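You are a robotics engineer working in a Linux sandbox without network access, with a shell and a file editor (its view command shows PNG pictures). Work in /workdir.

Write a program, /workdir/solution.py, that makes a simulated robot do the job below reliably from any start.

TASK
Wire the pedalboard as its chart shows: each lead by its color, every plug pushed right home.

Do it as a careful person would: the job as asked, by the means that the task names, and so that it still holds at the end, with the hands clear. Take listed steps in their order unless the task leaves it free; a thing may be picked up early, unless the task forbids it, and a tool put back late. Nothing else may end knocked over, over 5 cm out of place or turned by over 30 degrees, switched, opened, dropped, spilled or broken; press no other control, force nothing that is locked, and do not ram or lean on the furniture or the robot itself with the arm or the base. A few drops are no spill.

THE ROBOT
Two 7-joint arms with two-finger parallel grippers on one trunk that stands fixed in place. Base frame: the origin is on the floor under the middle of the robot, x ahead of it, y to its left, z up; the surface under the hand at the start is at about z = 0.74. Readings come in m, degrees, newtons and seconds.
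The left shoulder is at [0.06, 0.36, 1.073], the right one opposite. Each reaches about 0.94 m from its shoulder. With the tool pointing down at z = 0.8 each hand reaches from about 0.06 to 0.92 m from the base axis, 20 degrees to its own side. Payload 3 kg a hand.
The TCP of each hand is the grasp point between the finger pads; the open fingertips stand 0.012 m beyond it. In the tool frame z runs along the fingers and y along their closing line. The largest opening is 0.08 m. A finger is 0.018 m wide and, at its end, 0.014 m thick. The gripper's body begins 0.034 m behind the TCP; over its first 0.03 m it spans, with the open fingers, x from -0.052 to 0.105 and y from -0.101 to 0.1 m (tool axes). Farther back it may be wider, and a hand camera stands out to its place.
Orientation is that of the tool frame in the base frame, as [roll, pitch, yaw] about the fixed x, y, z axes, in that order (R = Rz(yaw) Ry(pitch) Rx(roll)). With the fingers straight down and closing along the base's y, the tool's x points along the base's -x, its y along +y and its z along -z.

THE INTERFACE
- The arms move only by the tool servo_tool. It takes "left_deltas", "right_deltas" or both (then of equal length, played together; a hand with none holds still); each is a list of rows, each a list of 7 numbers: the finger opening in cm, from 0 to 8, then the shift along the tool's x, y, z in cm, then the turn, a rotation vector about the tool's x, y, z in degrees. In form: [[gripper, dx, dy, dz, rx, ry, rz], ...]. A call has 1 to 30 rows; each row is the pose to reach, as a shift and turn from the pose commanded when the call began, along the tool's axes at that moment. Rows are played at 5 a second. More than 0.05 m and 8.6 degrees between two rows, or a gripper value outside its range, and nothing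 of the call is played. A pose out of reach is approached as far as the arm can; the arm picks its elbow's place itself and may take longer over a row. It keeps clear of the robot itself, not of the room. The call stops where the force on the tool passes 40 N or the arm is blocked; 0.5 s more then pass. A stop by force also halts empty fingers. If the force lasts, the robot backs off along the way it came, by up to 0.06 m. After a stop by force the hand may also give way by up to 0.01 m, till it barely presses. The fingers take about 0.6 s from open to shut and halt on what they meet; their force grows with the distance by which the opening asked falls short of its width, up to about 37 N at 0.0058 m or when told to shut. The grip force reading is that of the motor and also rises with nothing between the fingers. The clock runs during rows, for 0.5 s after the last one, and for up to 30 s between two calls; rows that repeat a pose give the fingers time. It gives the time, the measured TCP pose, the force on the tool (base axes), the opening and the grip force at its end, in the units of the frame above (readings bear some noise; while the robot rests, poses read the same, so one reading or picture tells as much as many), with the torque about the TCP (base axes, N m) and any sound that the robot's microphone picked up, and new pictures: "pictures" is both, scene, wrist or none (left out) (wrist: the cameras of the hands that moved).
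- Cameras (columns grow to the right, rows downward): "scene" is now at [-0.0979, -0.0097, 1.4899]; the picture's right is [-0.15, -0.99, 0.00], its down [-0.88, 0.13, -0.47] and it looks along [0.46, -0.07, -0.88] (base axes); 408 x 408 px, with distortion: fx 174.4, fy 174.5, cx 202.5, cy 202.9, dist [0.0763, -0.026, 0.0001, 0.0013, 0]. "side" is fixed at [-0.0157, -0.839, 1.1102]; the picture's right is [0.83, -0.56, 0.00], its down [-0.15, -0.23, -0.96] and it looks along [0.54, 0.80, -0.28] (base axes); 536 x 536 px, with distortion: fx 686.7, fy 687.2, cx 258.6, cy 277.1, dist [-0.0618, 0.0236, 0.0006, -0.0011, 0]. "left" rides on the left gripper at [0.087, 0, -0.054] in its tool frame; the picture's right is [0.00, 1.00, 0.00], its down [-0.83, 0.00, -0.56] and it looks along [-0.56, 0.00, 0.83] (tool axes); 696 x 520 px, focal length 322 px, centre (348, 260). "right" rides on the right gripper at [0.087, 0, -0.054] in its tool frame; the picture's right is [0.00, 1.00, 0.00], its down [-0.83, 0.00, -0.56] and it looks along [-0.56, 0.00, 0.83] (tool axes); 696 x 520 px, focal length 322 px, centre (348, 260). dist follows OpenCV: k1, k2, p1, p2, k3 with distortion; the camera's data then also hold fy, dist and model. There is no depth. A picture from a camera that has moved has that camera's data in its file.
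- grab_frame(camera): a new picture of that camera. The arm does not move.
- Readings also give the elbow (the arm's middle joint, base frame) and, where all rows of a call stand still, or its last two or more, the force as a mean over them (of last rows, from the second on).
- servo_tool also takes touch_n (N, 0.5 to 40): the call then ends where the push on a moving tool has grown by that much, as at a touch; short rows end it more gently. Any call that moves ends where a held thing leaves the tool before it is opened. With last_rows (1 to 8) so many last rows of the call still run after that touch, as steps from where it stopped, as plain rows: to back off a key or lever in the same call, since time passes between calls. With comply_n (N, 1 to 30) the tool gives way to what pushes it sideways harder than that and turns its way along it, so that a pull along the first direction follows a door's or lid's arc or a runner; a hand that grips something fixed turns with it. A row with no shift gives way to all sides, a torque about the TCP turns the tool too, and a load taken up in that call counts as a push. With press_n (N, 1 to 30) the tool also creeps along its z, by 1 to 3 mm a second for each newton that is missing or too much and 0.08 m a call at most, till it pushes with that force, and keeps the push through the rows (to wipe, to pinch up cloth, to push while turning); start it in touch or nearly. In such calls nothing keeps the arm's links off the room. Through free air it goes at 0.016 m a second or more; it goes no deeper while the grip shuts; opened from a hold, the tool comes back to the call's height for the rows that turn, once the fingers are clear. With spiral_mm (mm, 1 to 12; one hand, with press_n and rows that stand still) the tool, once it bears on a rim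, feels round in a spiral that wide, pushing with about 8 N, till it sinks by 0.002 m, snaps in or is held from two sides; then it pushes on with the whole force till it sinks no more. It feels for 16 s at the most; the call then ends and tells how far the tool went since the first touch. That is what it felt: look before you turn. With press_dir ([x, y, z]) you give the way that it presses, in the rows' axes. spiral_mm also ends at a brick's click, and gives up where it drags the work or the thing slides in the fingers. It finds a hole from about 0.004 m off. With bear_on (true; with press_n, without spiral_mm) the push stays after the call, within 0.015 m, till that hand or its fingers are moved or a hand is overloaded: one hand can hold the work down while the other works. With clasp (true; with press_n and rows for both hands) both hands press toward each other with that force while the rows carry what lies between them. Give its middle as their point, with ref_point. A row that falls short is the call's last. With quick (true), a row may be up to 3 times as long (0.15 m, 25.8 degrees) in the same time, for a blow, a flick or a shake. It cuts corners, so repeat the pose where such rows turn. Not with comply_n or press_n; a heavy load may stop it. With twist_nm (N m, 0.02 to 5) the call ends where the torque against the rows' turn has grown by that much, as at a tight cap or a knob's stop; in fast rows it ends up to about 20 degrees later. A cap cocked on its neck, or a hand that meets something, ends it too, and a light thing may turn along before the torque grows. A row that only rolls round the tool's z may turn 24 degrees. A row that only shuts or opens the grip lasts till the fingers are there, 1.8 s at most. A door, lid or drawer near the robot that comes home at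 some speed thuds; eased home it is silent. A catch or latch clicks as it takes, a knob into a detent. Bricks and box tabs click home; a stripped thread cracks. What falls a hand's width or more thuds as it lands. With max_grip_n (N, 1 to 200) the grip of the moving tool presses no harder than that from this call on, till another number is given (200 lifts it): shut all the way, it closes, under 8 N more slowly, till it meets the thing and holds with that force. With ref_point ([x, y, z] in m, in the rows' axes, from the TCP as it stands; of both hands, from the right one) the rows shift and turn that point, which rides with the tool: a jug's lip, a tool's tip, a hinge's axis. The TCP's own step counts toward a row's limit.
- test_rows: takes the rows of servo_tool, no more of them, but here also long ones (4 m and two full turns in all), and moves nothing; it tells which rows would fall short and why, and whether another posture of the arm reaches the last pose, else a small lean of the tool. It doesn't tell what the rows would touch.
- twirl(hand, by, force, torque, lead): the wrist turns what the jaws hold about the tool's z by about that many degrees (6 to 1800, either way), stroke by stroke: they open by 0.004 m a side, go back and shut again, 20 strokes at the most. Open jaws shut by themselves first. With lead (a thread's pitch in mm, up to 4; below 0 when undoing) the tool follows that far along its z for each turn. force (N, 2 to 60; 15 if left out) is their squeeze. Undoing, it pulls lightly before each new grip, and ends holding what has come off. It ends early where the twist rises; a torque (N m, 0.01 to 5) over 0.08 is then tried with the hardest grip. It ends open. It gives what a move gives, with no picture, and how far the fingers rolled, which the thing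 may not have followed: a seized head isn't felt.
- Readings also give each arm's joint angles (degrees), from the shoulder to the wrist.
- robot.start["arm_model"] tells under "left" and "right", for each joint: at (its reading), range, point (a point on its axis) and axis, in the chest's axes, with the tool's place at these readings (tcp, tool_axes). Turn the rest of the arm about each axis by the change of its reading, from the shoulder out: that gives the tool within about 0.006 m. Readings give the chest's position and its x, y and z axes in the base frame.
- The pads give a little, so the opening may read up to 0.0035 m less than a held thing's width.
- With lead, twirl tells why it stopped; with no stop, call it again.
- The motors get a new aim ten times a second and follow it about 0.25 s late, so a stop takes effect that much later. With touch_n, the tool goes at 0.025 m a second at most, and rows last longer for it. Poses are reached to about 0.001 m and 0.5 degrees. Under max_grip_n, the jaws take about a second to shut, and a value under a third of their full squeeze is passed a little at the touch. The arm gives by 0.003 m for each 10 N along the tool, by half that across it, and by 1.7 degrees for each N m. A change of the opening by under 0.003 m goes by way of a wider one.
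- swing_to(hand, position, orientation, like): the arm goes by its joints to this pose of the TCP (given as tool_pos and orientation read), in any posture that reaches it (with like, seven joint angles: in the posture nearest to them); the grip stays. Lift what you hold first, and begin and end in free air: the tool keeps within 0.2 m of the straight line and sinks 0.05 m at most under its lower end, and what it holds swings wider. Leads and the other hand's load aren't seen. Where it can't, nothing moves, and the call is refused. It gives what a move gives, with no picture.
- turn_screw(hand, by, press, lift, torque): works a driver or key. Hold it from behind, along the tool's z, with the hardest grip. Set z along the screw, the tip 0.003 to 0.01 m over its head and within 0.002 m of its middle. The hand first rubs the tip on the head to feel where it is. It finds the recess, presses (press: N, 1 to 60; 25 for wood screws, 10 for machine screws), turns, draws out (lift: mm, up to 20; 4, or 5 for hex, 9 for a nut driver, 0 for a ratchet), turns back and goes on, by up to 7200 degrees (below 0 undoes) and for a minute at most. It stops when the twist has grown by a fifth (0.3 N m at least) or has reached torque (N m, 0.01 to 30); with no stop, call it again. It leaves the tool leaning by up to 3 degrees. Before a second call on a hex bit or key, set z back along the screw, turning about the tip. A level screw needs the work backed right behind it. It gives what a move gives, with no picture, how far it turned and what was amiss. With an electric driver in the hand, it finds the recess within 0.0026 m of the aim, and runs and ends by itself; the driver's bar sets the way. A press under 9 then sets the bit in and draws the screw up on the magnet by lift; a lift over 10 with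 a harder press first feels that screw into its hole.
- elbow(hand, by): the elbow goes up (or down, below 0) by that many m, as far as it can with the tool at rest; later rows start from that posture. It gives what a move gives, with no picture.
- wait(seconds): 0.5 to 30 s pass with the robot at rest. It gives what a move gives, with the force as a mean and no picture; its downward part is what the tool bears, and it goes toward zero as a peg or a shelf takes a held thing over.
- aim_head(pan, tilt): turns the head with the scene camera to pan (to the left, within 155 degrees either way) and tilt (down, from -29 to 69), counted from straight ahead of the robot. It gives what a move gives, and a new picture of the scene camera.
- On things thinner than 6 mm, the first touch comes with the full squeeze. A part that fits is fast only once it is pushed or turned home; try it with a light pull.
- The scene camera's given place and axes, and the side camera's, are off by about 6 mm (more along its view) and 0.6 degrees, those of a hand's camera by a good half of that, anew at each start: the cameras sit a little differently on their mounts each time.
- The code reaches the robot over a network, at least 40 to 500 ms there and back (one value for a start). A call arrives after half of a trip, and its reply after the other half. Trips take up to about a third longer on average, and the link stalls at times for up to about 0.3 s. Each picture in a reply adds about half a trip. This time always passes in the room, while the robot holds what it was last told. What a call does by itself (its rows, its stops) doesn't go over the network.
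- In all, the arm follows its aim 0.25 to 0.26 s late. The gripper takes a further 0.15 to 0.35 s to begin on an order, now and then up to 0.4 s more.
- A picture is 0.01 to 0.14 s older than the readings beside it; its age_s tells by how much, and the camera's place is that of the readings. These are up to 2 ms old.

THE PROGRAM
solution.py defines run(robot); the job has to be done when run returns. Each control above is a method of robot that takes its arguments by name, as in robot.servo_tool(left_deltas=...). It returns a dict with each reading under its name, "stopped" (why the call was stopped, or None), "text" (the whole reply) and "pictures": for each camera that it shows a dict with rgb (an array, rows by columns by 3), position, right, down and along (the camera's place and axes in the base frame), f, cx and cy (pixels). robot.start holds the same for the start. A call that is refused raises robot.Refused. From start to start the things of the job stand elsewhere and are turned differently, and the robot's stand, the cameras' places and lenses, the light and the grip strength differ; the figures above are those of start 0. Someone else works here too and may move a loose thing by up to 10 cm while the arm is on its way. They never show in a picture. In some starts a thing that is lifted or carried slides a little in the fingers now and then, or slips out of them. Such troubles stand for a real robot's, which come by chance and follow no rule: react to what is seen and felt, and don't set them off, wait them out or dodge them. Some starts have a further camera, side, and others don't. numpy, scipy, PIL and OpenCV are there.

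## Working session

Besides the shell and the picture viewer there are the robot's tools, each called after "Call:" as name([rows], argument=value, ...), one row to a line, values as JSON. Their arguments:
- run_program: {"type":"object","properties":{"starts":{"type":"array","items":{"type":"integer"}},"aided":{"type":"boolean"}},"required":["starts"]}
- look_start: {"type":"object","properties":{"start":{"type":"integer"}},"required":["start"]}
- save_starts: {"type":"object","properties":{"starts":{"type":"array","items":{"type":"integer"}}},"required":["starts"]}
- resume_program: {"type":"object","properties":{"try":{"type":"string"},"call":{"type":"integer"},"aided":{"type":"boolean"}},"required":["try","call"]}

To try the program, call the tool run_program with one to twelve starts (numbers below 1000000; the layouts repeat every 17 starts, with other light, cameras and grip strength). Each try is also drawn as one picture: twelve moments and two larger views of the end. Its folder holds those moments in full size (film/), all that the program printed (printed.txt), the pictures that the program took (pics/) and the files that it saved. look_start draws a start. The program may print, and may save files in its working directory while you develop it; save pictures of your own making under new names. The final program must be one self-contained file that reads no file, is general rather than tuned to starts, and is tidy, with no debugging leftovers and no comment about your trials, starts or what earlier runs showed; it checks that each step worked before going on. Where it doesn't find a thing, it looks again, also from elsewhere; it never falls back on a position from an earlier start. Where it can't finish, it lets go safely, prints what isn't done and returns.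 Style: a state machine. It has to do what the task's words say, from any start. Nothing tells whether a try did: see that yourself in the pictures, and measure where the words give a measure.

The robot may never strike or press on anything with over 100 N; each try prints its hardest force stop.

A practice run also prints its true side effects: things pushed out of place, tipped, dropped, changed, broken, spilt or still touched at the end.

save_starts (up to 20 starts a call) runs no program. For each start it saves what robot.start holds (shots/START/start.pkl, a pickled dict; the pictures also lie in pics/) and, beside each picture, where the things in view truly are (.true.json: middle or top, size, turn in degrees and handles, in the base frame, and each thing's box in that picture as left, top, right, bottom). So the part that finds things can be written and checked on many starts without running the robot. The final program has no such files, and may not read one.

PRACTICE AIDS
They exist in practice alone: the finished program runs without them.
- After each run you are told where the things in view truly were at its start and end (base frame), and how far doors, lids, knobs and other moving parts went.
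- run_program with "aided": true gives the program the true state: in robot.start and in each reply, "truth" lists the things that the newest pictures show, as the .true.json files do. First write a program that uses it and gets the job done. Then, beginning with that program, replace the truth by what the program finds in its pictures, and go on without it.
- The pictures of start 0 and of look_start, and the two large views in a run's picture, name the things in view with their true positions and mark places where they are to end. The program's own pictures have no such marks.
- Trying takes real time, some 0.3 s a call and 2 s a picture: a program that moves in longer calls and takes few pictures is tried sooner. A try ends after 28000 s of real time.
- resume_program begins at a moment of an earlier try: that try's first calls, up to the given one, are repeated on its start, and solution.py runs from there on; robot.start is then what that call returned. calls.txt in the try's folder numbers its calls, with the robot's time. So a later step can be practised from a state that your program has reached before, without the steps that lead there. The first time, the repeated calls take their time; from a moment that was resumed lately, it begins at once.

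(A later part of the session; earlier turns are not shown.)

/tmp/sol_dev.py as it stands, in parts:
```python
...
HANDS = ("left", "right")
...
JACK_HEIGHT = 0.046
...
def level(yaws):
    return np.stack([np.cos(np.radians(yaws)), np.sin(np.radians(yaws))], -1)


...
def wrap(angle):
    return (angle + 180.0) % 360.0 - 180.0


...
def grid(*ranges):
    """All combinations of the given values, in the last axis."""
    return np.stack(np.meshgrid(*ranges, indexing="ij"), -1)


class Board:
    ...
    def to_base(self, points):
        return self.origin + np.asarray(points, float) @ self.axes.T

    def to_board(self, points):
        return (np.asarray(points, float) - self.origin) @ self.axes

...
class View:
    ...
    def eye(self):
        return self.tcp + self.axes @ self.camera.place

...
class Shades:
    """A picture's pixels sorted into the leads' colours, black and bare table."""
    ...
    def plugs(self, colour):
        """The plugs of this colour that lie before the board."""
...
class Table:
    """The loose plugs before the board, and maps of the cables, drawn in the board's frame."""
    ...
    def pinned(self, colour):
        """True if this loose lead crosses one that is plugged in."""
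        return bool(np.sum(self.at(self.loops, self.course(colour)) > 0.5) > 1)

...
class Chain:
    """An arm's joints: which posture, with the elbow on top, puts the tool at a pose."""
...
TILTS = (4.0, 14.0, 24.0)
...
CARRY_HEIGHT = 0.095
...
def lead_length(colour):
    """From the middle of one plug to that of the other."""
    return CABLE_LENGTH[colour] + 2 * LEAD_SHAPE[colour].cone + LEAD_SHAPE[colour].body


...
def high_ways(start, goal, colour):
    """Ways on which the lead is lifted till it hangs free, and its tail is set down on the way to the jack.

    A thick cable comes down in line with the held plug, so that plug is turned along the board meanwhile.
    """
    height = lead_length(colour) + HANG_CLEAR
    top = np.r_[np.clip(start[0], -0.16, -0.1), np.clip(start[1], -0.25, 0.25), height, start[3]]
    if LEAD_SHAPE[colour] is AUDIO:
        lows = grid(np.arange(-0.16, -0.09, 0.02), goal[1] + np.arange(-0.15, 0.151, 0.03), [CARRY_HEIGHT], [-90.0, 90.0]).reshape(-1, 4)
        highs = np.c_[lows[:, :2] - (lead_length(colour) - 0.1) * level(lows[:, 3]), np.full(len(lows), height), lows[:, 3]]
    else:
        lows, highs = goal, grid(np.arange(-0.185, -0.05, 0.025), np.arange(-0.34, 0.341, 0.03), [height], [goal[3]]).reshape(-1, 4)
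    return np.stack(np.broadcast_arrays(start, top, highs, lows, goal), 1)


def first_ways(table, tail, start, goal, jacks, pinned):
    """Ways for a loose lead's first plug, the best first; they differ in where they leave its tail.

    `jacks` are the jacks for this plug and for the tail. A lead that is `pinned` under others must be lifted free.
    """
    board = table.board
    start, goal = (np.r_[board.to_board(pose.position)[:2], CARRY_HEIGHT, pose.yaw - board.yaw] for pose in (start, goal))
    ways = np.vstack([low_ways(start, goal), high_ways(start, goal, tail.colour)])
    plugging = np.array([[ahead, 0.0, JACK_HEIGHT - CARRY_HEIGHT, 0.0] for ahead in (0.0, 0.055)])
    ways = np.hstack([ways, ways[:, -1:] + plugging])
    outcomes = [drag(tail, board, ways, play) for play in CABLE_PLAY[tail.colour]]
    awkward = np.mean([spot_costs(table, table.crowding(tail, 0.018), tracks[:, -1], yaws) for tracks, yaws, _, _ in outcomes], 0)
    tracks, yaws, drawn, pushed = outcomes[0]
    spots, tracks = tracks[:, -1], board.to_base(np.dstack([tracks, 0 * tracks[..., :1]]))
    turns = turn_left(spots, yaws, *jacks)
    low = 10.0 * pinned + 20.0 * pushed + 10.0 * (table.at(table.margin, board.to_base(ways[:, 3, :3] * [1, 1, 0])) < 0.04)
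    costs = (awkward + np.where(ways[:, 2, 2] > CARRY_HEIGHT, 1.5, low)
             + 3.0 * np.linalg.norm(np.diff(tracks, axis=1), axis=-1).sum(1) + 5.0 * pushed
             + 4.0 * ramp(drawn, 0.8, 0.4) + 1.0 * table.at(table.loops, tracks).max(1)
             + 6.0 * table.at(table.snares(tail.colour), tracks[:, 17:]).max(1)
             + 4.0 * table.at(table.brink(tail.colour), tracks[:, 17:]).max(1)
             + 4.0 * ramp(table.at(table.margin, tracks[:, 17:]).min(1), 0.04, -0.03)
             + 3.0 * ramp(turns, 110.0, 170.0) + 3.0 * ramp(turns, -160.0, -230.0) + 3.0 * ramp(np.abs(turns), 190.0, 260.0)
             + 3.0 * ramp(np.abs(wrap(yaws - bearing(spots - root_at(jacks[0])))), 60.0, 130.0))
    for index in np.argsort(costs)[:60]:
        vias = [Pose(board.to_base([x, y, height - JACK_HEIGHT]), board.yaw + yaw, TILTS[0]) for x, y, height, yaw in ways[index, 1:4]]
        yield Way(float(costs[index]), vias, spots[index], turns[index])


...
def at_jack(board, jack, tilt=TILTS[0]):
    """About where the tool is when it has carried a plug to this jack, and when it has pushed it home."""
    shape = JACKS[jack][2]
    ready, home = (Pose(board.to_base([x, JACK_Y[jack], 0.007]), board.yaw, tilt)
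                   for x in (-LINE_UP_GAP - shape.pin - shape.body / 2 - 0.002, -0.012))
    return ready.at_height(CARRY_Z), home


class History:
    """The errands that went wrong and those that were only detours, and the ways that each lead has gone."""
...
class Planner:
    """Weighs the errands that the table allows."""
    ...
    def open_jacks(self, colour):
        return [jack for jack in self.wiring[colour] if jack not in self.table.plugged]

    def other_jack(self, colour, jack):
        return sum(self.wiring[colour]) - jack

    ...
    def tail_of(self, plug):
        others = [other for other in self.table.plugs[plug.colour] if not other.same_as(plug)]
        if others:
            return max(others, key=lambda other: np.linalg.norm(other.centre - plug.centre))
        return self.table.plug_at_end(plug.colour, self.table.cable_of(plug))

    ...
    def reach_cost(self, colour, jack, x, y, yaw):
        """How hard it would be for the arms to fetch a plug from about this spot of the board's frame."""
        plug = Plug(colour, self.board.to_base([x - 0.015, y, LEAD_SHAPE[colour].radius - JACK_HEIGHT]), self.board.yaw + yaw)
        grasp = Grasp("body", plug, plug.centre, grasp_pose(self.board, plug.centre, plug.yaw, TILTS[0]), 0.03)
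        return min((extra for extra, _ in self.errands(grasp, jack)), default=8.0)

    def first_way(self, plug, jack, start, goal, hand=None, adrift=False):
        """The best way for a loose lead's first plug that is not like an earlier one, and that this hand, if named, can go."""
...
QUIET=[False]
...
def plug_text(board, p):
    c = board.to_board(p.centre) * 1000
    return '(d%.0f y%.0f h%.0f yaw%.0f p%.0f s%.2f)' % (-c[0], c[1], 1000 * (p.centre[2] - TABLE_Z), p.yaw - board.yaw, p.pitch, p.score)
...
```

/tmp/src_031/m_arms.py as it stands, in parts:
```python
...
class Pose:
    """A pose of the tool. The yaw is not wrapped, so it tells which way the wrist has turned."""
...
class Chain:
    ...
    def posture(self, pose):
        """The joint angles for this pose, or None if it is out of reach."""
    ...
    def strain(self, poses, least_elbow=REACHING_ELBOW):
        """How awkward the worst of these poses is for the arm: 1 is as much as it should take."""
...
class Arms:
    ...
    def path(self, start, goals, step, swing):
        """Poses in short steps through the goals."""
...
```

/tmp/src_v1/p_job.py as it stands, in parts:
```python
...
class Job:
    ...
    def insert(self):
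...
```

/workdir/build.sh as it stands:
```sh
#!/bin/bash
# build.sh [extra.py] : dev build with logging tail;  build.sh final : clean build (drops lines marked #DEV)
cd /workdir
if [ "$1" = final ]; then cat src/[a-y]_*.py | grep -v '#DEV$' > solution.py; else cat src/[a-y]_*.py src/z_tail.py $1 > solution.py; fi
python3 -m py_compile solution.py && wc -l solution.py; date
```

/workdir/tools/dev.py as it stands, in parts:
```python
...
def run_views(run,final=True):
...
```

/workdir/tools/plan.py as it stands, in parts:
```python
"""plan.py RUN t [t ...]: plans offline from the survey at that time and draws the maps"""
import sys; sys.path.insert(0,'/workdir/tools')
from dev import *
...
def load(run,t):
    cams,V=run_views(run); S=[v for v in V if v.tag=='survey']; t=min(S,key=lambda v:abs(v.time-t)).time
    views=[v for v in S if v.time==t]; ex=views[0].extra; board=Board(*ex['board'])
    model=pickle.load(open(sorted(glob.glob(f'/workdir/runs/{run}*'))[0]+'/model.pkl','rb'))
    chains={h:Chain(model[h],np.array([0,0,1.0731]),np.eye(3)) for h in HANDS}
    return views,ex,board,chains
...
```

View /workdir/view/a.png

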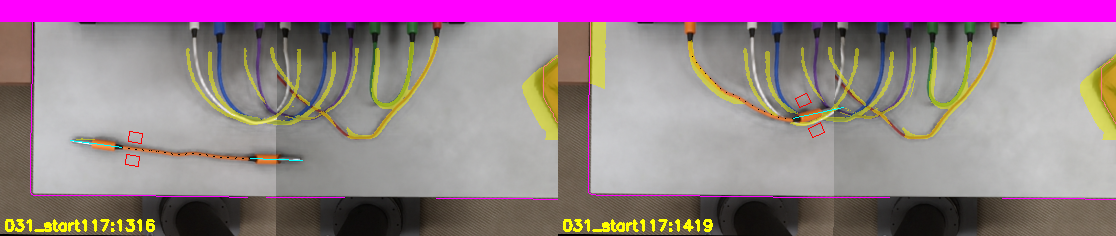

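```bash
cd /workdir && cat > /tmp/ways.py <<'E'
import sys; sys.path.insert(0,'/workdir/tools')
from plan import *
run,t=sys.argv[1].split(':'); colour=sys.argv[2]
views,ex,board,chains=load(run,float(t)); QUIET[0]=True
table=Table([Shades(v,board,ex['plugged']) for v in views]); pl=Planner(table,ex['wiring'],chains,History())
print('board',board.origin,board.yaw)
for plug in table.plugs[colour]:
  plug=replace(plug,yaw=board.yaw+wrap(plug.yaw-board.yaw))
  for jack in pl.open_jacks(colour):
    second=pl.other_jack(colour,jack)
    print(plug_text(board,plug),jack)
    for k,way in enumerate(first_ways(table,pl.tail_of(plug),Pose(plug.centre,plug.yaw),at_jack(board,jack)[0],(jack,second),table.pinned(colour))):
        if k>=int(sys.argv[3]): break
        rc=pl.reach_cost(colour,second,*(0.02*np.round(way.spot/0.02)),15.0*round(way.yaw/15.0))
        print('   c%.1f reach%.1f'%(way.cost,rc),'via',(board.to_board(way.vias[1].position)*1000+[0,0,46]).round(),'low',(board.to_board(way.vias[2].position)[:2]*1000).round(),round(way.vias[2].yaw-board.yaw),'tail',(way.spot*1000).round(),round(way.yaw),'strain',[[round(chains[h].strain([v]),2) for v in way.vias] for h in HANDS])
E
python3 /tmp/ways.py 031_start117:1316 orange 10; sed -n '/^class Chain/,/^class Arms/p' src/m_arms.py
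```

```text
board [0.5 0.  0.8] 0.49620095892398164
(d193 y3 h6 yaw-92 p0 s1.00) 1
   c4.1 reach0.7 via [-160.  118.  266.] low [-160.  254.] 90 tail [-193.   69.] -121 strain [[np.float64(0.34), np.float64(0.65), np.float64(1.18)], [np.float64(4.66), np.float64(0.0), np.float64(0.36)]]
   c5.0 reach0.6 via [-160.   88.  266.] low [-160.  224.] 90 tail [-188.   65.] -118 strain [[np.float64(0.34), np.float64(0.89), np.float64(1.14)], [np.float64(4.66), np.float64(0.0), np.float64(0.21)]]
   c5.3 reach0.8 via [-160.  148.  266.] low [-160.  284.] 90 tail [-205.   82.] -128 strain [[np.float64(0.34), np.float64(0.74), inf], [np.float64(4.66), np.float64(0.01), np.float64(0.51)]]
   c5.8 reach0.6 via [-160.   58.  266.] low [-160.  194.] 90 tail [-187.   64.] -117 strain [[np.float64(0.34), np.float64(1.12), np.float64(3.26)], [np.float64(4.66), np.float64(0.0), np.float64(0.07)]]
   c6.7 reach0.6 via [-160.   28.  266.] low [-160.  164.] 90 tail [-186.   63.] -116 strain [[np.float64(0.34), np.float64(1.35), np.float64(2.83)], [np.float64(4.66), np.float64(0.0), np.float64(0.02)]]
   c7.1 reach0.6 via [-160.   -2.  266.] low [-160.  134.] 90 tail [-186.   63.] -116 strain [[np.float64(0.34), np.float64(1.55), np.float64(2.44)], [np.float64(4.66), np.float64(0.0), np.float64(0.02)]]
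   c7.6 reach0.8 via [-140.  148.  266.] low [-140.  284.] 90 tail [-200.   77.] -125 strain [[np.float64(0.34), np.float64(0.64), np.float64(1.1)], [np.float64(4.66), np.float64(0.01), np.float64(0.45)]]
   c7.9 reach3.2 via [-160.  178.  266.] low [-160.  314.] 90 tail [-220.  101.] -138 strain [[np.float64(0.34), np.float64(0.82), inf], [np.float64(4.66), np.float64(0.04), np.float64(0.68)]]
   c9.1 reach3.2 via [-140.  178.  266.] low [-140.  314.] 90 tail [-217.   97.] -136 strain [[np.float64(0.34), np.float64(0.72), np.float64(1.11)], [np.float64(4.66), np.float64(0.01), np.float64(0.64)]]
   c10.0 reach3.2 via [-160.  208.  266.] low [-160.  344.] 90 tail [-230.  118.] -146 strain [[np.float64(0.34), np.float64(0.89), np.float64(1.41)], [np.float64(4.66), np.float64(0.18), np.float64(0.96)]]
(d193 y3 h6 yaw-92 p0 s1.00) 2
   c5.9 reach8.0 via [-140.  225.  266.] low [-140.   89.] -90 tail [-182.  283.] 115 strain [[np.float64(0.34), np.float64(0.87), np.float64(0.73)], [np.float64(4.66), inf, np.float64(3.18)]]
   c6.2 reach8.0 via [-120.  225.  266.] low [-120.   89.] -90 tail [-181.  284.] 114 strain [[np.float64(0.34), np.float64(0.76), np.float64(0.62)], [np.float64(4.66), inf, np.float64(2.94)]]
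   c6.7 reach8.0 via [-100.  225.  266.] low [-100.   89.] -90 tail [-181.  284.] 113 strain [[np.float64(0.34), np.float64(0.64), np.float64(0.51)], [np.float64(4.66), inf, np.float64(2.71)]]
   c6.9 reach8.0 via [-160.  255.  266.] low [-160.  119.] -90 tail [-188.  278.] 118 strain [[np.float64(0.34), np.float64(1.01), np.float64(0.94)], [np.float64(4.66), inf, np.float64(3.59)]]
   c7.0 reach8.0 via [-100.  195.  266.] low [-100.   59.] -90 tail [-190.  277.] 118 strain [[np.float64(0.34), np.float64(0.6), np.float64(0.41)], [np.float64(4.66), inf, np.float64(2.5)]]
   c7.5 reach8.0 via [-140.  255.  266.] low [-140.  119.] -90 tail [-181.  284.] 114 strain [[np.float64(0.34), np.float64(0.9), np.float64(0.83)], [np.float64(4.66), inf, np.float64(3.35)]]
   c7.7 reach8.0 via [-120.  195.  266.] low [-120.   59.] -90 tail [-194.  273.] 121 strain [[np.float64(0.34), np.float64(0.71), np.float64(0.52)], [np.float64(4.66), inf, np.float64(2.75)]]
   c7.7 reach8.0 via [-120.  255.  266.] low [-120.  119.] -90 tail [-181.  284.] 114 strain [[np.float64(0.34), np.float64(0.78), np.float64(0.71)], [np.float64(4.66), inf, np.float64(3.12)]]
   c8.0 reach8.0 via [-160.  285.  266.] low [-160.  149.] -90 tail [-187.  279.] 117 strain [[np.float64(0.34), np.float64(1.02), np.float64(1.02)], [np.float64(4.66), inf, np.float64(3.75)]]
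   c8.1 reach8.0 via [-100.  255.  266.] low [-100.  119.] -90 tail [-181.  284.] 113 strain [[np.float64(0.34), np.float64(0.67), np.float64(0.6)], [np.float64(4.66), inf, np.float64(2.9)]]
(d173 y236 h6 yaw83 p0 s1.00) 1
   c3.7 reach0.7 via [-160.  118.  266.] low [-160.  254.] 90 tail [-193.   69.] -121 strain [[np.float64(0.95), np.float64(0.65), np.float64(1.18)], [np.float64(0.32), np.float64(0.0), np.float64(0.36)]]
   c4.2 reach0.6 via [-160.   88.  266.] low [-160.  224.] 90 tail [-188.   65.] -118 strain [[np.float64(0.95), np.float64(0.89), np.float64(1.14)], [np.float64(0.32), np.float64(0.0), np.float64(0.21)]]
   c5.0 reach0.8 via [-160.  148.  266.] low [-160.  284.] 90 tail [-205.   82.] -128 strain [[np.float64(0.95), np.float64(0.74), inf], [np.float64(0.32), np.float64(0.01), np.float64(0.51)]]
   c5.0 reach0.6 via [-160.   58.  266.] low [-160.  194.] 90 tail [-187.   64.] -117 strain [[np.float64(0.95), np.float64(1.12), np.float64(3.26)], [np.float64(0.32), np.float64(0.0), np.float64(0.07)]]
   c5.9 reach0.6 via [-160.   28.  266.] low [-160.  164.] 90 tail [-186.   63.] -116 strain [[np.float64(0.95), np.float64(1.35), np.float64(2.83)], [np.float64(0.32), np.float64(0.0), np.float64(0.02)]]
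   c6.4 reach0.6 via [-160.   -2.  266.] low [-160.  134.] 90 tail [-186.   63.] -116 strain [[np.float64(0.95), np.float64(1.55), np.float64(2.44)], [np.float64(0.32), np.float64(0.0), np.float64(0.02)]]
   c7.4 reach0.8 via [-140.  148.  266.] low [-140.  284.] 90 tail [-200.   77.] -125 strain [[np.float64(0.95), np.float64(0.64), np.float64(1.1)], [np.float64(0.32), np.float64(0.01), np.float64(0.45)]]
   c7.7 reach3.2 via [-160.  178.  266.] low [-160.  314.] 90 tail [-220.  101.] -138 strain [[np.float64(0.95), np.float64(0.82), inf], [np.float64(0.32), np.float64(0.04), np.float64(0.68)]]
   c9.0 reach3.2 via [-140.  178.  266.] low [-140.  314.] 90 tail [-217.   97.] -136 strain [[np.float64(0.95), np.float64(0.72), np.float64(1.11)], [np.float64(0.32), np.float64(0.01), np.float64(0.64)]]
   c9.7 reach3.2 via [-160.  208.  266.] low [-160.  344.] 90 tail [-230.  118.] -146 strain [[np.float64(0.95), np.float64(0.89), np.float64(1.41)], [np.float64(0.32), np.float64(0.18), np.float64(0.96)]]
(d173 y236 h6 yaw83 p0 s1.00) 2
   c8.1 reach8.0 via [-120.  225.  266.] low [-120.   89.] -90 tail [-181.  284.] 114 strain [[np.float64(0.95), np.float64(0.76), np.float64(0.62)], [np.float64(0.32), inf, np.float64(2.94)]]
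   c8.5 reach8.0 via [-100.  225.  266.] low [-100.   89.] -90 tail [-181.  284.] 113 strain [[np.float64(0.95), np.float64(0.64), np.float64(0.51)], [np.float64(0.32), inf, np.float64(2.71)]]
   c8.5 reach8.0 via [-140.  225.  266.] low [-140.   89.] -90 tail [-182.  283.] 115 strain [[np.float64(0.95), np.float64(0.87), np.float64(0.73)], [np.float64(0.32), inf, np.float64(3.18)]]
   c8.6 reach8.0 via [-100.  195.  266.] low [-100.   59.] -90 tail [-190.  277.] 118 strain [[np.float64(0.95), np.float64(0.6), np.float64(0.41)], [np.float64(0.32), inf, np.float64(2.5)]]
   c9.1 reach8.0 via [-120.  195.  266.] low [-120.   59.] -90 tail [-194.  273.] 121 strain [[np.float64(0.95), np.float64(0.71), np.float64(0.52)], [np.float64(0.32), inf, np.float64(2.75)]]
   c9.5 reach8.0 via [-120.  255.  266.] low [-120.  119.] -90 tail [-181.  284.] 114 strain [[np.float64(0.95), np.float64(0.78), np.float64(0.71)], [np.float64(0.32), inf, np.float64(3.12)]]
   c9.7 reach8.0 via [-160.  255.  266.] low [-160.  119.] -90 tail [-188.  278.] 118 strain [[np.float64(0.95), np.float64(1.01), np.float64(0.94)], [np.float64(0.32), inf, np.float64(3.59)]]
   c9.9 reach8.0 via [-100.  255.  266.] low [-100.  119.] -90 tail [-181.  284.] 113 strain [[np.float64(0.95), np.float64(0.67), np.float64(0.6)], [np.float64(0.32), inf, np.float64(2.9)]]
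   c9.9 reach8.0 via [-140.  255.  266.] low [-140.  119.] -90 tail [-181.  284.] 114 strain [[np.float64(0.95), np.float64(0.9), np.float64(0.83)], [np.float64(0.32), inf, np.float64(3.35)]]
   c10.8 reach8.0 via [-160.  285.  266.] low [-160.  149.] -90 tail [-187.  279.] 117 strain [[np.float64(0.95), np.float64(1.02), np.float64(1.02)], [np.float64(0.32), inf, np.float64(3.75)]]
class Chain:
    """An arm's joints: which posture, with the elbow on top, puts the tool at a pose."""

    def __init__(self, model, chest, chest_axes):
        self.zero = np.radians(model["at"])
        self.limits = np.radians(np.array(model["range"]) + [6.0, -6.0])
        self.points = chest + np.array(model["point"]) @ chest_axes
        self.axes = unit(np.array(model["axis"]) @ chest_axes)
        self.tcp = chest + np.array(model["tcp"]) @ chest_axes
        self.tool = Rotation.from_matrix((np.array(model["tool_axes"]) @ chest_axes).T).as_matrix()

    def frame(self, joints):
        position, axes = self.tcp, self.tool
        turns = Rotation.from_rotvec(self.axes * (joints - self.zero)[:, None]).as_matrix()
        for point, rotation in zip(self.points[::-1], turns[::-1]):
            position, axes = point + rotation @ (position - point), rotation @ axes
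        return position, axes

    def posture(self, pose):
        """The joint angles for this pose, or None if it is out of reach."""
        out = pose.position - self.points[0]
        sense = np.sign(self.axes[0, 2])
        guess = np.radians([sense * bearing(out), 25.0, 0.0, 115.0, 0.0, 30.0, sense * (bearing(out) - pose.yaw)])
        low, high = self.limits.T
        if np.linalg.norm(out) > 0.93 or np.abs(np.clip(guess, low, high) - guess).max() > 0.9:
            return None
        axes = pose.axes

        def misses(joints):
            position, reached = self.frame(joints)
            return np.r_[100 * (position - pose.position), 20 * (reached - axes).ravel(), 0.3 * joints[2], 0.15 * joints[4]]

        for roll in (0.0, 0.8, -0.8):
            start = np.clip(guess + [0, 0, 0, 0, roll, 0, -roll], low + 0.01, high - 0.01)
            fit = least_squares(misses, start, bounds=(low, high), max_nfev=40, xtol=1e-4, ftol=1e-4)
            if np.linalg.norm(fit.fun[:12]) < 0.2:
                return np.degrees(fit.x)
        return None

    def strain(self, poses, least_elbow=REACHING_ELBOW):
        """How awkward the worst of these poses is for the arm: 1 is as much as it should take."""
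        worst = 0.0
        for pose in poses:
            joints = self.posture(pose)
            if joints is None:
                return np.inf
            inward, _, swivel, elbow, _, wrist, _ = joints
            worst = max(worst, abs(swivel) / 45.0, 1.0 + (least_elbow - elbow) / 42.0, (elbow - 135.0) / 28.0,
                        (12.0 - wrist) / 50.0, (inward - 0.13 * elbow - 47.0) / 15.5)
        return worst


class Arms:
```

```bash
cd /workdir && cat > /tmp/j.py <<'E'
import sys; sys.path.insert(0,'/workdir/tools')
from plan import *
views,ex,board,chains=load('031_start117',1316)
print(board.origin*1000, np.degrees(chains['left'].limits).round().tolist())
for x,y in ((-0.16,0.254),(-0.16,0.224),(-0.14,0.254),(-0.14,0.224),(-0.12,0.254),(-0.12,0.224),(-0.14,0.19)):
  for yaw in (90,75,60,45):
    L=lead_length('orange')-0.1
    low=Pose(board.to_base([x,y,CARRY_HEIGHT-JACK_HEIGHT]),board.yaw+yaw,TILTS[0])
    h=np.array([x,y])-L*level(yaw)
    high=Pose(board.to_base([*h,0.266-JACK_HEIGHT]),board.yaw+yaw,TILTS[0])
    print(x,y,yaw,'low %.2f'%chains['left'].strain([low]),chains['left'].posture(low),'high %.2f'%chains['left'].strain([high]),chains['left'].posture(high))
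E
python3 /tmp/j.py; sed -n '/^class Arms/,$p' src/m_arms.py
```

```text
[543.7  47.9 786. ] [[-158.0, 158.0], [-93.0, 93.0], [-158.0, 158.0], [12.0, 168.0], [-158.0, 158.0], [-27.0, 173.0], [-203.0, 113.0]]
-0.16 0.254 90 low 1.18 [  6.6  -3.2   3.  168.  -13.5  16.4 113. ] high 0.65 [  3.4 -27.1  29.2 153.   11.7  53.8 113. ]
-0.16 0.254 75 low 1.18 [ 46.4  -3.9 -39.8 168.  -24.4  15.9 105.8] high 0.85 [ 34.2 -30.8   0.9 158.9  -4.1  53.4 113. ]
-0.16 0.254 60 low 1.32 [ 63.6  -5.4 -59.5 168.  -32.9  15.5  96.5] high 1.07 [ 36.  -39.3   0.8 164.9  -4.2  55.   99.6]
-0.16 0.254 45 low 1.53 [ 71.   -6.8 -68.7 168.  -38.8  15.   85.3] high 1.18 [ 74.2 -59.7 -38.8 168.  -39.3  70.8 113. ]
-0.16 0.224 90 low 1.14 [-21.2  -3.2  37.7 167.   -6.3  16.7 113. ] high 0.89 [ -4.  -26.5  39.9 149.8  16.4  54.5 113. ]
-0.16 0.224 75 low 1.16 [ 13.7  -2.4   0.6 167.3 -14.9  15.6 104.2] high 0.75 [ 29.7 -27.4   9.5 155.9   0.8  52.7 113. ]
-0.16 0.224 60 low 1.18 [ 13.3  -2.5   0.7 167.9 -16.   14.   89.9] high 0.96 [ 40.2 -34.8   0.8 161.9  -4.3  53.8 103.9]
-0.16 0.224 45 low 1.18 [ 37.4  -2.5 -25.  168.  -20.4  13.1  77.8] high 1.17 [ 40.7 -44.1   0.9 167.9  -4.1  56.   89.1]
-0.14 0.254 90 low 1.06 [  8.8  -0.8   0.2 164.8 -13.5  17.1 112.4] high 0.65 [  1.5 -23.6  29.4 150.2   9.8  53.  113. ]
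-0.14 0.254 75 low 1.08 [  8.4  -0.9   0.2 165.4 -14.9  15.6  98.5] high 0.76 [ 32.7 -27.4   0.6 156.3  -4.4  52.5 111.5]
-0.14 0.254 60 low 1.11 [  8.1  -1.    0.2 166.  -15.5  14.   83.8] high 0.98 [ 33.9 -35.5   0.8 162.4  -4.4  53.5  97.6]
-0.14 0.254 45 low 1.13 [  7.8  -1.    0.3 166.5 -15.   12.5  68.2] high 1.18 [ 46.5 -45.7 -13.3 168.  -16.   57.5  91.3]
-0.14 0.224 90 low 1.60 [ 87.1   1.5 -72.  163.4  -7.8  17.4 113. ] high 0.91 [ -7.  -23.2  41.  147.2  14.4  53.8 113. ]
-0.14 0.224 75 low 1.04 [ 13.6  -0.1   0.  164.  -14.2  16.4 102.8] high 0.66 [ 31.  -24.1   6.1 153.4  -1.6  52.  113. ]
-0.14 0.224 60 low 1.06 [ 13.3  -0.1   0.  164.6 -15.1  14.9  88.4] high 0.88 [ 38.  -31.5   0.7 159.5  -4.5  52.6 101.8]
-0.14 0.224 45 low 1.08 [ 13.   -0.2   0.1 165.2 -14.9  13.3  73.1] high 1.10 [ 38.1 -40.3   0.8 165.7  -4.2  54.2  86.8]
-0.12 0.254 90 low 0.94 [  8.9   1.6  -0.3 161.4 -12.8  18.1 111.3] high 0.67 [ -0.7 -20.1  29.9 147.4   8.1  52.4 113. ]
-0.12 0.254 75 low 0.96 [  8.7   1.5  -0.3 162.  -14.   16.6  97.3] high 0.66 [ 31.  -24.1   0.6 153.6  -4.6  51.8 109.9]
-0.12 0.254 60 low 0.98 [  8.4   1.4  -0.3 162.6 -14.5  15.   82.5] high 0.89 [ 31.9 -31.8   0.8 159.9  -4.6  52.2  95.9]
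-0.12 0.254 45 low 1.01 [  8.2   1.3  -0.3 163.2 -13.8  13.5  66.8] high 1.11 [ 31.4 -40.7   0.8 166.1  -4.2  53.8  80. ]
-0.12 0.224 90 low 0.90 [ 36.2   2.5 -22.2 160.2  -8.9  18.7 113. ] high 0.96 [-10.7 -20.   43.  144.4  12.6  53.2 113. ]
-0.12 0.224 75 low 0.92 [ 13.5   2.2  -0.4 160.7 -13.4  17.4 101.4] high 0.56 [ 33.1 -20.9   2.2 150.7  -3.8  51.6 113. ]
-0.12 0.224 60 low 0.94 [ 13.3   2.1  -0.5 161.3 -14.1  15.9  86.8] high 0.79 [ 36.  -28.2   0.7 157.1  -4.6  51.7 100. ]
-0.12 0.224 45 low 0.96 [ 13.1   2.1  -0.5 161.9 -13.8  14.3  71.4] high 1.01 [ 35.9 -36.5   0.8 163.4  -4.4  52.7  84.7]
-0.14 0.19 90 low 1.48 [ 88.8   3.8 -66.8 161.6  -0.5  18.4 113. ] high 1.20 [-17.1 -23.7  54.1 143.3  19.3  55.1 113. ]
-0.14 0.19 75 low 0.97 [ 19.3   1.2  -0.2 162.  -13.3  17.5 107.3] high 0.52 [ 22.9 -20.8  18.  149.7   3.4  51.9 113. ]
-0.14 0.19 60 low 0.99 [ 19.    1.1  -0.2 162.6 -14.4  16.   93.1] high 0.75 [ 42.1 -26.8   0.7 155.9  -4.6  51.9 106.1]
-0.14 0.19 45 low 1.01 [ 18.8   1.1  -0.2 163.2 -14.5  14.4  78.1] high 0.97 [ 42.7 -34.9   0.8 162.2  -4.5  52.7  91.5]
class Arms:
    """Moves the hands to poses in the base frame and keeps the latest readings."""

    def __init__(self, robot):
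        self.robot = robot
        self.reading = robot.start
        self.heard = ""
        self.aim = {hand: self.pose(hand, 0.0) for hand in HANDS}
        self.opening = {hand: min(self.width(hand), WIDEST) for hand in HANDS}
        self.cameras = {hand: Camera(robot.start["pictures"][hand], *self.frame(hand)) for hand in HANDS}
        chest = np.array(robot.start["chest position"]), np.array(robot.start["chest axes"])
        self.chains = {hand: Chain(robot.start["arm_model"][hand], *chest) for hand in HANDS}

    def frame(self, hand):
        axes = Rotation.from_euler("xyz", self.reading[hand + "_orientation"], degrees=True).as_matrix()
        return np.array(self.reading[hand + "_tool_pos"], float), axes

    def pose(self, hand, near_yaw=None):
        position, axes = self.frame(hand)
        near_yaw = self.aim[hand].yaw if near_yaw is None else near_yaw
        yaw, roll, pitch = Rotation.from_matrix(axes @ tool_axes(0.0).T).as_euler("ZXY", degrees=True)
        return Pose(position, near_yaw + wrap(yaw - near_yaw), -pitch, roll)

    def width(self, hand):
        return self.reading[hand + "_grip_width"]

    def force(self, hand):
        return np.array(self.reading.get(hand + "_mean force", self.reading[hand + "_wrist_force"]), float)

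    def view(self, hand):
        """The picture of this hand's camera from the last move, or else a new one."""
        picture = self.reading["pictures"].get(hand) or self.robot.grab_frame(camera=hand)["pictures"][hand]
        return View(self.cameras[hand], np.asarray(picture["rgb"]), *self.frame(hand), self.width(hand))

    def rows(self, hand, poses):
        aim = self.aim[hand]
        axes = aim.axes
        return [[100 * self.opening[hand], *map(float, 100 * axes.T @ (pose.position - aim.position)),
                 *map(float, Rotation.from_matrix(axes.T @ pose.axes).as_rotvec(degrees=True))] for pose in poses]

    def path(self, start, goals, step, swing):
        """Poses in short steps through the goals."""
        poses = []
        for goal in goals:
            change = goal.values - start.values
            count = int(max(1, np.ceil(np.linalg.norm(change[:3]) / step), np.ceil(np.linalg.norm(change[3:]) / swing)))
            poses += [Pose.of(start.values + change * k / count) for k in range(1, count + 1)]
            start = goal
        return poses

    def swing(self, hand, goal):
        """Goes through free air to the goal, ending with the elbow on top."""
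        like = self.chains[hand].posture(goal)
        if like is None:
            return False
        orientation = Rotation.from_matrix(goal.axes).as_euler("xyz", degrees=True)
        try:
            self.reading = self.robot.swing_to(hand=hand, position=goal.position.tolist(),
                                               orientation=orientation.tolist(), like=like.tolist())
        except self.robot.Refused as refusal:  #DEV
            dev("   !! swing refused", hand, refusal)  #DEV
            return self.move(hand, goal)  #DEV
        except self.robot.Refused:
            return self.move(hand, goal)
        return self.note_aim(hand, [goal])

    def move(self, hand, *goals, opening=None, **options):
        if opening is not None:
            self.opening[hand] = min(opening, WIDEST)
        return self.move_both({hand: goals or [self.aim[hand]]}, **options)

    def move_both(self, goals, step=0.04, swing=8.0, rest=0, look=False, **options):
        """Plays the hands' paths together. True if nothing stopped them and they arrived."""
        paths = {hand: self.path(self.aim[hand], way, step, swing) for hand, way in goals.items()}
        count = max(map(len, paths.values())) + max(rest, 2 * look)
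        paths = {hand: path + path[-1:] * (count - len(path)) for hand, path in paths.items()}
        self.heard = ""
        for first in range(0, count, 30):
            parts = {hand: path[first:first + 30] for hand, path in paths.items()}
            rows = {hand + "_deltas": self.rows(hand, part) for hand, part in parts.items()}
            pictures = "wrist" if look and first + 30 >= count else "none"
            self.reading = self.robot.servo_tool(pictures=pictures, **rows, **options)
            self.heard += str(self.reading.get("heard", ""))
            arrived = [self.note_aim(hand, part) for hand, part in parts.items()]
            if not all(arrived):
                return False
        return True

    def settle(self, hand, goal, tolerance, **options):
        """Moves to the goal and corrects by the readings till the tool is there."""
        arrived = self.move(hand, goal, rest=1, **options)
        for _ in range(3):
            miss = goal.values - self.pose(hand).values
            if not arrived or (np.linalg.norm(miss[:3]) < tolerance and np.abs(miss[3:]).max() < 0.5):
                break
            arrived = self.move(hand, Pose.of(self.aim[hand].values + miss), rest=1, **options)
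        return arrived

    def shut(self, hand):
        """Shuts the fingers bit by bit, so that they fling nothing about."""
        openings = [*np.arange(self.opening[hand] - 0.004, 0.004, -0.004), *[0.0] * 4]
        rows = [[100 * float(opening)] + [0.0] * 6 for opening in openings]
        self.reading = self.robot.servo_tool(pictures="none", **{hand + "_deltas": rows})
        self.opening[hand] = 0.0
        if self.reading["stopped"]:
            self.aim[hand] = self.pose(hand)
            self.move(hand, rest=4)

    def relax(self, hand):
        """Gives way until the tool presses on nothing."""
        for _ in range(4):
            if np.linalg.norm(self.force(hand)) < 3.0:
                break
            self.move(hand, self.aim[hand].shifted(0.00035 * self.force(hand)), rest=1)
        self.aim[hand] = self.pose(hand)

    def note_aim(self, hand, poses):
        """Follows the pose that the robot was last told to reach. False if it did not get there."""
        goal = poses[-1]
        if self.reading["stopped"]:
            position = self.frame(hand)[0]
            self.aim[hand] = self.pose(hand, min(poses, key=lambda p: np.linalg.norm(p.position - position)).yaw)
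            return False
        pose = self.pose(hand, goal.yaw)
        miss = pose.values - goal.values
        load = np.linalg.norm(self.force(hand))
        if np.linalg.norm(miss[:3]) > 0.006 + 0.0005 * load or np.abs(miss[3:]).max() > 3.0:
            self.aim[hand] = pose
            return False
        self.aim[hand] = Pose.of(goal.values + (0.3 * miss if load < 2.0 else 0.0))
        return True
```

```bash
cd /workdir && python3 - <<'E'
p='src/o_ways.py'; s=open(p).read()
s=s.replace('''        lows = grid(np.arange(-0.16, -0.09, 0.02), goal[1] + np.arange(-0.15, 0.151, 0.03), [CARRY_HEIGHT], [-90.0, 90.0]).reshape(-1, 4)
''','''        lows = grid(np.arange(-0.16, -0.09, 0.02), goal[1] + np.arange(-0.15, 0.151, 0.03), [CARRY_HEIGHT],
                    [-90.0, -70.0, 70.0, 90.0]).reshape(-1, 4)
''')
s=s.replace("np.argsort(costs)[:60]","np.argsort(costs)[:90]")
open(p,'w').write(s)
E
cat > /tmp/cmp.py <<'E'
"""old against new choice of way for each logged first plug"""
import sys,re,importlib; sys.path.insert(0,'/workdir/tools')
from plan import *
import sol_dev
num=int(sys.argv[1]); runs=sorted(sum((glob.glob('/workdir/runs/%s_*'%r) for r in sys.argv[2:]),[]))[num::2]
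for d in runs:
    name=d.split('/')[-1]; L=open(d+'/log.txt').read().splitlines()
    cams,V=run_views(name); S=[v for v in V if v.tag=='survey']
    model=pickle.load(open(d+'/model.pkl','rb')); chains={h:Chain(model[h],np.array([0,0,1.0731]),np.eye(3)) for h in HANDS}
    for l in L:
        m=re.match(r'== \w+ t=(\d+)',l)
        if m: t=int(m[1])
        m=re.match(r'  >> (\w+) (\w+) (\d+) (\w+) \(d(-?\d+) y(-?\d+) h\d+ yaw(-?\d+).*\[(\w+)',l)
        if m: cur=m.groups(); t0=t
        m=re.match(r'   via \[(.*?)\] tail \[(.*?)\] (-?\d+) c([\d.]+) low \[(.*?)\] (-?\d+)',l)
        if m and cur[7]=='body':
            ts=min(S,key=lambda v:abs(v.time-t0)).time; views=[v for v in S if v.time==ts]; ex=views[0].extra; board=Board(*ex['board'])
            if not ex['plugged']: continue
            QUIET[0]=True
            table=Table([Shades(v,board,ex['plugged']) for v in views]); pl=Planner(table,ex['wiring'],chains,History())
            hand,colour,jack=cur[0],cur[1],int(cur[2]); at=np.array([-float(cur[4]),float(cur[5])])/1000
            if not table.plugs[colour]: continue
            plug=min(table.plugs[colour],key=lambda p:np.linalg.norm(board.to_board(p.centre)[:2]-at))
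            way=pl.first_way(plug,jack,Pose(plug.centre,board.yaw+float(cur[6])),at_jack(board,jack)[0],hand)
            f=lambda s:np.array(s.split(),float).round().astype(int)
            old='via %s low %s %s tail %s c%s'%(f(m[1]),f(m[5]),m[6],f(m[2]),m[4])
            if way.vias:
                via=(board.to_board(way.vias[1].position)*1000+[0,0,46]).round().astype(int); low=(board.to_board(way.vias[2].position)[:2]*1000).round().astype(int)
                new='via %s low %s %d tail %s c%.1f'%(via,low,round(way.vias[2].yaw-board.yaw),(way.spot*1000).round().astype(int),way.cost)
                same=np.abs(way.spot*1000-f(m[2])).max()<12 and abs(via[2]-f(m[1])[2])<5 and (via[2]<100 or abs(round(way.vias[2].yaw-board.yaw)-int(m[6]))<5)
            else: new='none'; same=False
            print(name[1:3],name[9:],t0,colour,jack,'same c%s>%.1f'%(m[4],way.cost) if same else old+'  ->  '+new,flush=True)
E
python3 -c "import sys; sys.path.insert(0,'tools'); import dev"; (python3 /tmp/cmp.py 0 030 031 > /tmp/c0.txt 2>&1 &  sleep 5; python3 /tmp/cmp.py 1 030 031 > /tmp/c1.txt 2>&1; wait); cat /tmp/c0.txt /tmp/c1.txt | sort -k4,4 -s | grep -v same; cat /tmp/c0.txt /tmp/c1.txt | grep -c same
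```

```text
30 120 541 blue 4 via [-160 -179  396] low [-160   87] 90 tail [-159 -199] c3.7  ->  via [-191 -223  396] low [-100   27] 70 tail [-190 -189] c3.5
30 130 215 blue 4 via [-160  -59  396] low [-160  207] 90 tail [-206 -149] c4.2  ->  via [-191  -73  396] low [-100  177] 70 tail [-221 -144] c3.9
31 117 775 blue 4 via [-160 -119  396] low [-160  147] 90 tail [-160 -195] c6.7  ->  via [-191 -163  396] low [-100   87] 70 tail [-202 -184] c4.5
31 117 923 blue 4 via [-140 -239  396] low [-140   27] 90 tail [-160 -199] c6.9  ->  via [-191 -163  396] low [-100   87] 70 tail [-202 -184] c4.5
31 125 662 blue 4 via [-160 -148  396] low [-160  117] 90 tail [-159 -199] c3.7  ->  via [-191  -73  396] low [-100  177] 70 tail [-221 -144] c3.4
30 119 1006 orange 1 via [-160  148  266] low [-160  284] 90 tail [-205   82] c3.6  ->  via [-186  126  266] low [-140  254] 70 tail [-216   95] c2.3
30 121 989 orange 1 via [-160  178  266] low [-160  314] 90 tail [-218  101] c7.6  ->  via [-146   96  266] low [-100  224] 70 tail [-193   69] c3.6
31 116 1077 orange 1 via [-160  118  266] low [-160  254] 90 tail [-193   69] c3.9  ->  via [-186   36  266] low [-140  164] 70 tail [-202   78] c3.2
31 128 1004 orange 1 via [-160  118  266] low [-160  254] 90 tail [-194   68] c3.7  ->  via [-186   36  266] low [-140  164] 70 tail [-202   78] c3.1
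31 131 996 orange 1 via [-160  118  266] low [-160  254] 90 tail [-194   69] c3.8  ->  via [-166   96  266] low [-120  224] 70 tail [-202   78] c3.6
30 120 929 orange 1 via [-194  241   95] low [-120  200] 39 tail [-220  102] c3.7  ->  via [-166   96  266] low [-120  224] 70 tail [-202   78] c2.6
30 122 910 orange 1 via [-120   88  266] low [-120  224] 90 tail [-181   59] c8.0  ->  via [-146   96  266] low [-100  224] 70 tail [-193   69] c6.4
30 126 953 orange 1 via [-160  118  266] low [-160  254] 90 tail [-192   70] c3.8  ->  via [-166  126  266] low [-120  254] 70 tail [-209   87] c2.8
31 117 1316 orange 1 via [-120   88  266] low [-120  224] 90 tail [-181   59] c6.9  ->  via [-146   66  266] low [-100  194] 70 tail [-189   66] c5.1
31 129 1007 orange 1 via [-160   88  266] low [-160  224] 90 tail [-187   65] c4.7  ->  via [-146   96  266] low [-100  224] 70 tail [-193   69] c4.9
31 138 1159 orange 1 via [-160  178  266] low [-160  314] 90 tail [-220  101] c8.9  ->  via [-166   96  266] low [-120  224] 70 tail [-202   78] c4.9
30 115 233 purple 9 via [-110  320  379] low [-170  127] 90 tail [ -2 166] c9.7  ->  via [-85 110 379] low [ -54 -118] 0 tail [-140  110] c3.6
30 115 375 purple 9 via [-185  110  379] low [ -56 -118] 0 tail [-233  101] c5.0  ->  via [-160  140  379] low [ -54 -118] 0 tail [-205  120] c3.9
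86
```

```bash
cd /workdir && python3 /tmp/ways.py 031_start117:1316 orange 14 | sed 's/np.float64//g' | head -16; python3 /tmp/ways.py 030_start122:910 orange 14 | sed 's/np.float64//g' | head -16; diff -r /tmp/src_031 src
```

```text
board [0.5 0.  0.8] 0.49620095892398164
(d193 y3 h6 yaw-92 p0 s1.00) 1
   c4.1 reach0.7 via [-160.  118.  266.] low [-160.  254.] 90 tail [-193.   69.] -121 strain [[(0.34), (0.65), (1.18)], [(4.66), (0.0), (0.36)]]
   c4.4 reach0.7 via [-146.   96.  266.] low [-100.  224.] 70 tail [-193.   69.] -122 strain [[(0.34), (0.54), (0.8)], [(4.66), (0.0), (0.05)]]
   c4.5 reach0.8 via [-166.   96.  266.] low [-120.  224.] 70 tail [-202.   78.] -128 strain [[(0.34), (0.64), (0.92)], [(4.66), (0.0), (0.11)]]
   c4.5 reach0.6 via [-146.   66.  266.] low [-100.  194.] 70 tail [-189.   66.] -119 strain [[(0.34), (0.43), (0.75)], [(4.66), (0.0), (0.01)]]
   c4.9 reach0.8 via [-186.   66.  266.] low [-140.  194.] 70 tail [-206.   82.] -129 strain [[(0.34), (0.61), (0.98)], [(4.66), (0.0), (0.03)]]
   c4.9 reach0.8 via [-146.  126.  266.] low [-100.  254.] 70 tail [-205.   81.] -129 strain [[(0.34), (0.64), (0.85)], [(4.66), (0.0), (0.21)]]
   c5.0 reach0.6 via [-160.   88.  266.] low [-160.  224.] 90 tail [-188.   65.] -118 strain [[(0.34), (0.89), (1.14)], [(4.66), (0.0), (0.21)]]
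   c5.0 reach0.6 via [-166.  -54.  266.] low [-120.   74.] 70 tail [-188.   64.] -117 strain [[(0.34), (1.46), (0.5)], [(4.66), (0.2), (0.01)]]
   c5.1 reach0.8 via [-166.  126.  266.] low [-120.  254.] 70 tail [-209.   87.] -133 strain [[(0.34), (0.74), (0.97)], [(4.66), (0.0), (0.26)]]
   c5.1 reach0.8 via [-206.    6.  266.] low [-160.  134.] 70 tail [-205.   82.] -128 strain [[(0.34), (0.66), (0.92)], [(4.66), (0.06), (0.01)]]
   c5.3 reach0.8 via [-186.   96.  266.] low [-140.  224.] 70 tail [-210.   87.] -132 strain [[(0.34), (0.73), (1.04)], [(4.66), (0.0), (0.17)]]
   c5.3 reach0.8 via [-160.  148.  266.] low [-160.  284.] 90 tail [-205.   82.] -128 strain [[(0.34), (0.74), inf], [(4.66), (0.01), (0.51)]]
   c5.3 reach0.8 via [-206.   36.  266.] low [-160.  164.] 70 tail [-209.   86.] -131 strain [[(0.34), (0.57), (1.02)], [(4.66), (0.0), (0.01)]]
   c5.8 reach3.2 via [-206.   66.  266.] low [-160.  194.] 70 tail [-212.   91.] -134 strain [[(0.34), (0.7), (1.1)], [(4.66), (0.0), (0.1)]]
board [0.5 0.1 0.8] 0.4030792911401848
(d193 y9 h7 yaw-100 p0 s1.00) 1
   c5.4 reach0.9 via [-160.  118.  266.] low [-160.  254.] 90 tail [-193.   69.] -121 strain [[(0.44), (0.72), inf], [(4.39), (0.0), (0.46)]]
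   c5.5 reach3.1 via [-166.   96.  266.] low [-120.  224.] 70 tail [-202.   78.] -128 strain [[(0.44), (0.71), (0.97)], [(4.39), (0.0), (0.21)]]
   c5.5 reach0.9 via [-146.   96.  266.] low [-100.  224.] 70 tail [-193.   69.] -122 strain [[(0.44), (0.62), (0.85)], [(4.39), (0.0), (0.16)]]
   c5.9 reach3.1 via [-166.  126.  266.] low [-120.  254.] 70 tail [-209.   87.] -133 strain [[(0.44), (0.81), (1.01)], [(4.39), (0.0), (0.37)]]
   c5.9 reach3.1 via [-146.  126.  266.] low [-100.  254.] 70 tail [-205.   81.] -129 strain [[(0.44), (0.71), (0.88)], [(4.39), (0.0), (0.32)]]
   c6.0 reach3.1 via [-186.   96.  266.] low [-140.  224.] 70 tail [-210.   87.] -132 strain [[(0.44), (0.81), (1.09)], [(4.39), (0.0), (0.28)]]
   c6.1 reach3.1 via [-206.   36.  266.] low [-160.  164.] 70 tail [-209.   86.] -131 strain [[(0.44), (0.66), (1.08)], [(4.39), (0.0), (0.06)]]
   c6.3 reach3.1 via [-160.  148.  266.] low [-160.  284.] 90 tail [-205.   82.] -128 strain [[(0.44), (0.8), inf], [(4.39), (0.01), (0.62)]]
   c6.5 reach3.1 via [-206.   66.  266.] low [-160.  194.] 70 tail [-212.   91.] -134 strain [[(0.44), (0.78), (1.15)], [(4.39), (0.0), (0.2)]]
   c6.5 reach0.7 via [-166.  -24.  266.] low [-120.  104.] 70 tail [-190.   66.] -119 strain [[(0.44), (0.69), (0.69)], [(4.39), (0.0), (0.01)]]
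   c6.6 reach0.7 via [-146.   66.  266.] low [-100.  194.] 70 tail [-189.   66.] -119 strain [[(0.44), (0.51), (0.8)], [(4.39), (0.0), (0.01)]]
   c6.7 reach3.1 via [-186.   66.  266.] low [-140.  194.] 70 tail [-206.   82.] -129 strain [[(0.44), (0.7), (1.04)], [(4.39), (0.0), (0.13)]]
   c6.9 reach0.9 via [-186.  -84.  266.] low [-140.   44.] 70 tail [-192.   68.] -120 strain [[(0.44), (1.49), (0.58)], [(4.39), (0.34), (0.01)]]
   c7.1 reach3.1 via [-186.  126.  266.] low [-140.  254.] 70 tail [-216.   95.] -137 strain [[(0.44), (0.9), (1.13)], [(4.39), (0.03), (0.43)]]
diff -r /tmp/src_031/f_table.py src/f_table.py
55a56,62
>     @remembered
>     def snares(self, colour):
>         """A map of where a plug of this colour might catch in the other leads that are plugged in."""
>         charts = [chart for other in self.raised if other != colour for chart in (self.raised[other], self.lying[other])]
>         cables = cv2.morphologyEx((np.max([0 * self.margin, *charts], 0) > 0.5).astype(np.uint8), cv2.MORPH_OPEN, np.ones((2, 2)))
>         return ramp(CELL * cv2.distanceTransform(1 - cables, cv2.DIST_L2, 3), 0.018, 0.006)
> 
diff -r /tmp/src_031/o_ways.py src/o_ways.py
108c108,109
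<         lows = grid(np.arange(-0.16, -0.09, 0.02), goal[1] + np.arange(-0.15, 0.151, 0.03), [CARRY_HEIGHT], [-90.0, 90.0]).reshape(-1, 4)
---
>         lows = grid(np.arange(-0.16, -0.09, 0.02), goal[1] + np.arange(-0.15, 0.151, 0.03), [CARRY_HEIGHT],
>                     [-90.0, -70.0, 70.0, 90.0]).reshape(-1, 4)
133a135
>              + 6.0 * table.at(table.snares(tail.colour), tracks[:, 17:]).max(1)
138c140
<     for index in np.argsort(costs)[:60]:
---
>     for index in np.argsort(costs)[:90]:
```

```bash
cd /workdir && cat /tmp/exp.py && ./build.sh /tmp/exp.py && free -m
```

```text
MOST_SURVEYS = 30
2297 solution.py
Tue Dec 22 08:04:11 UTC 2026
               total        used        free      shared  buff/cache   available
Mem:            3987         409        3380          13         478        3577
Swap:              0           0           0
```

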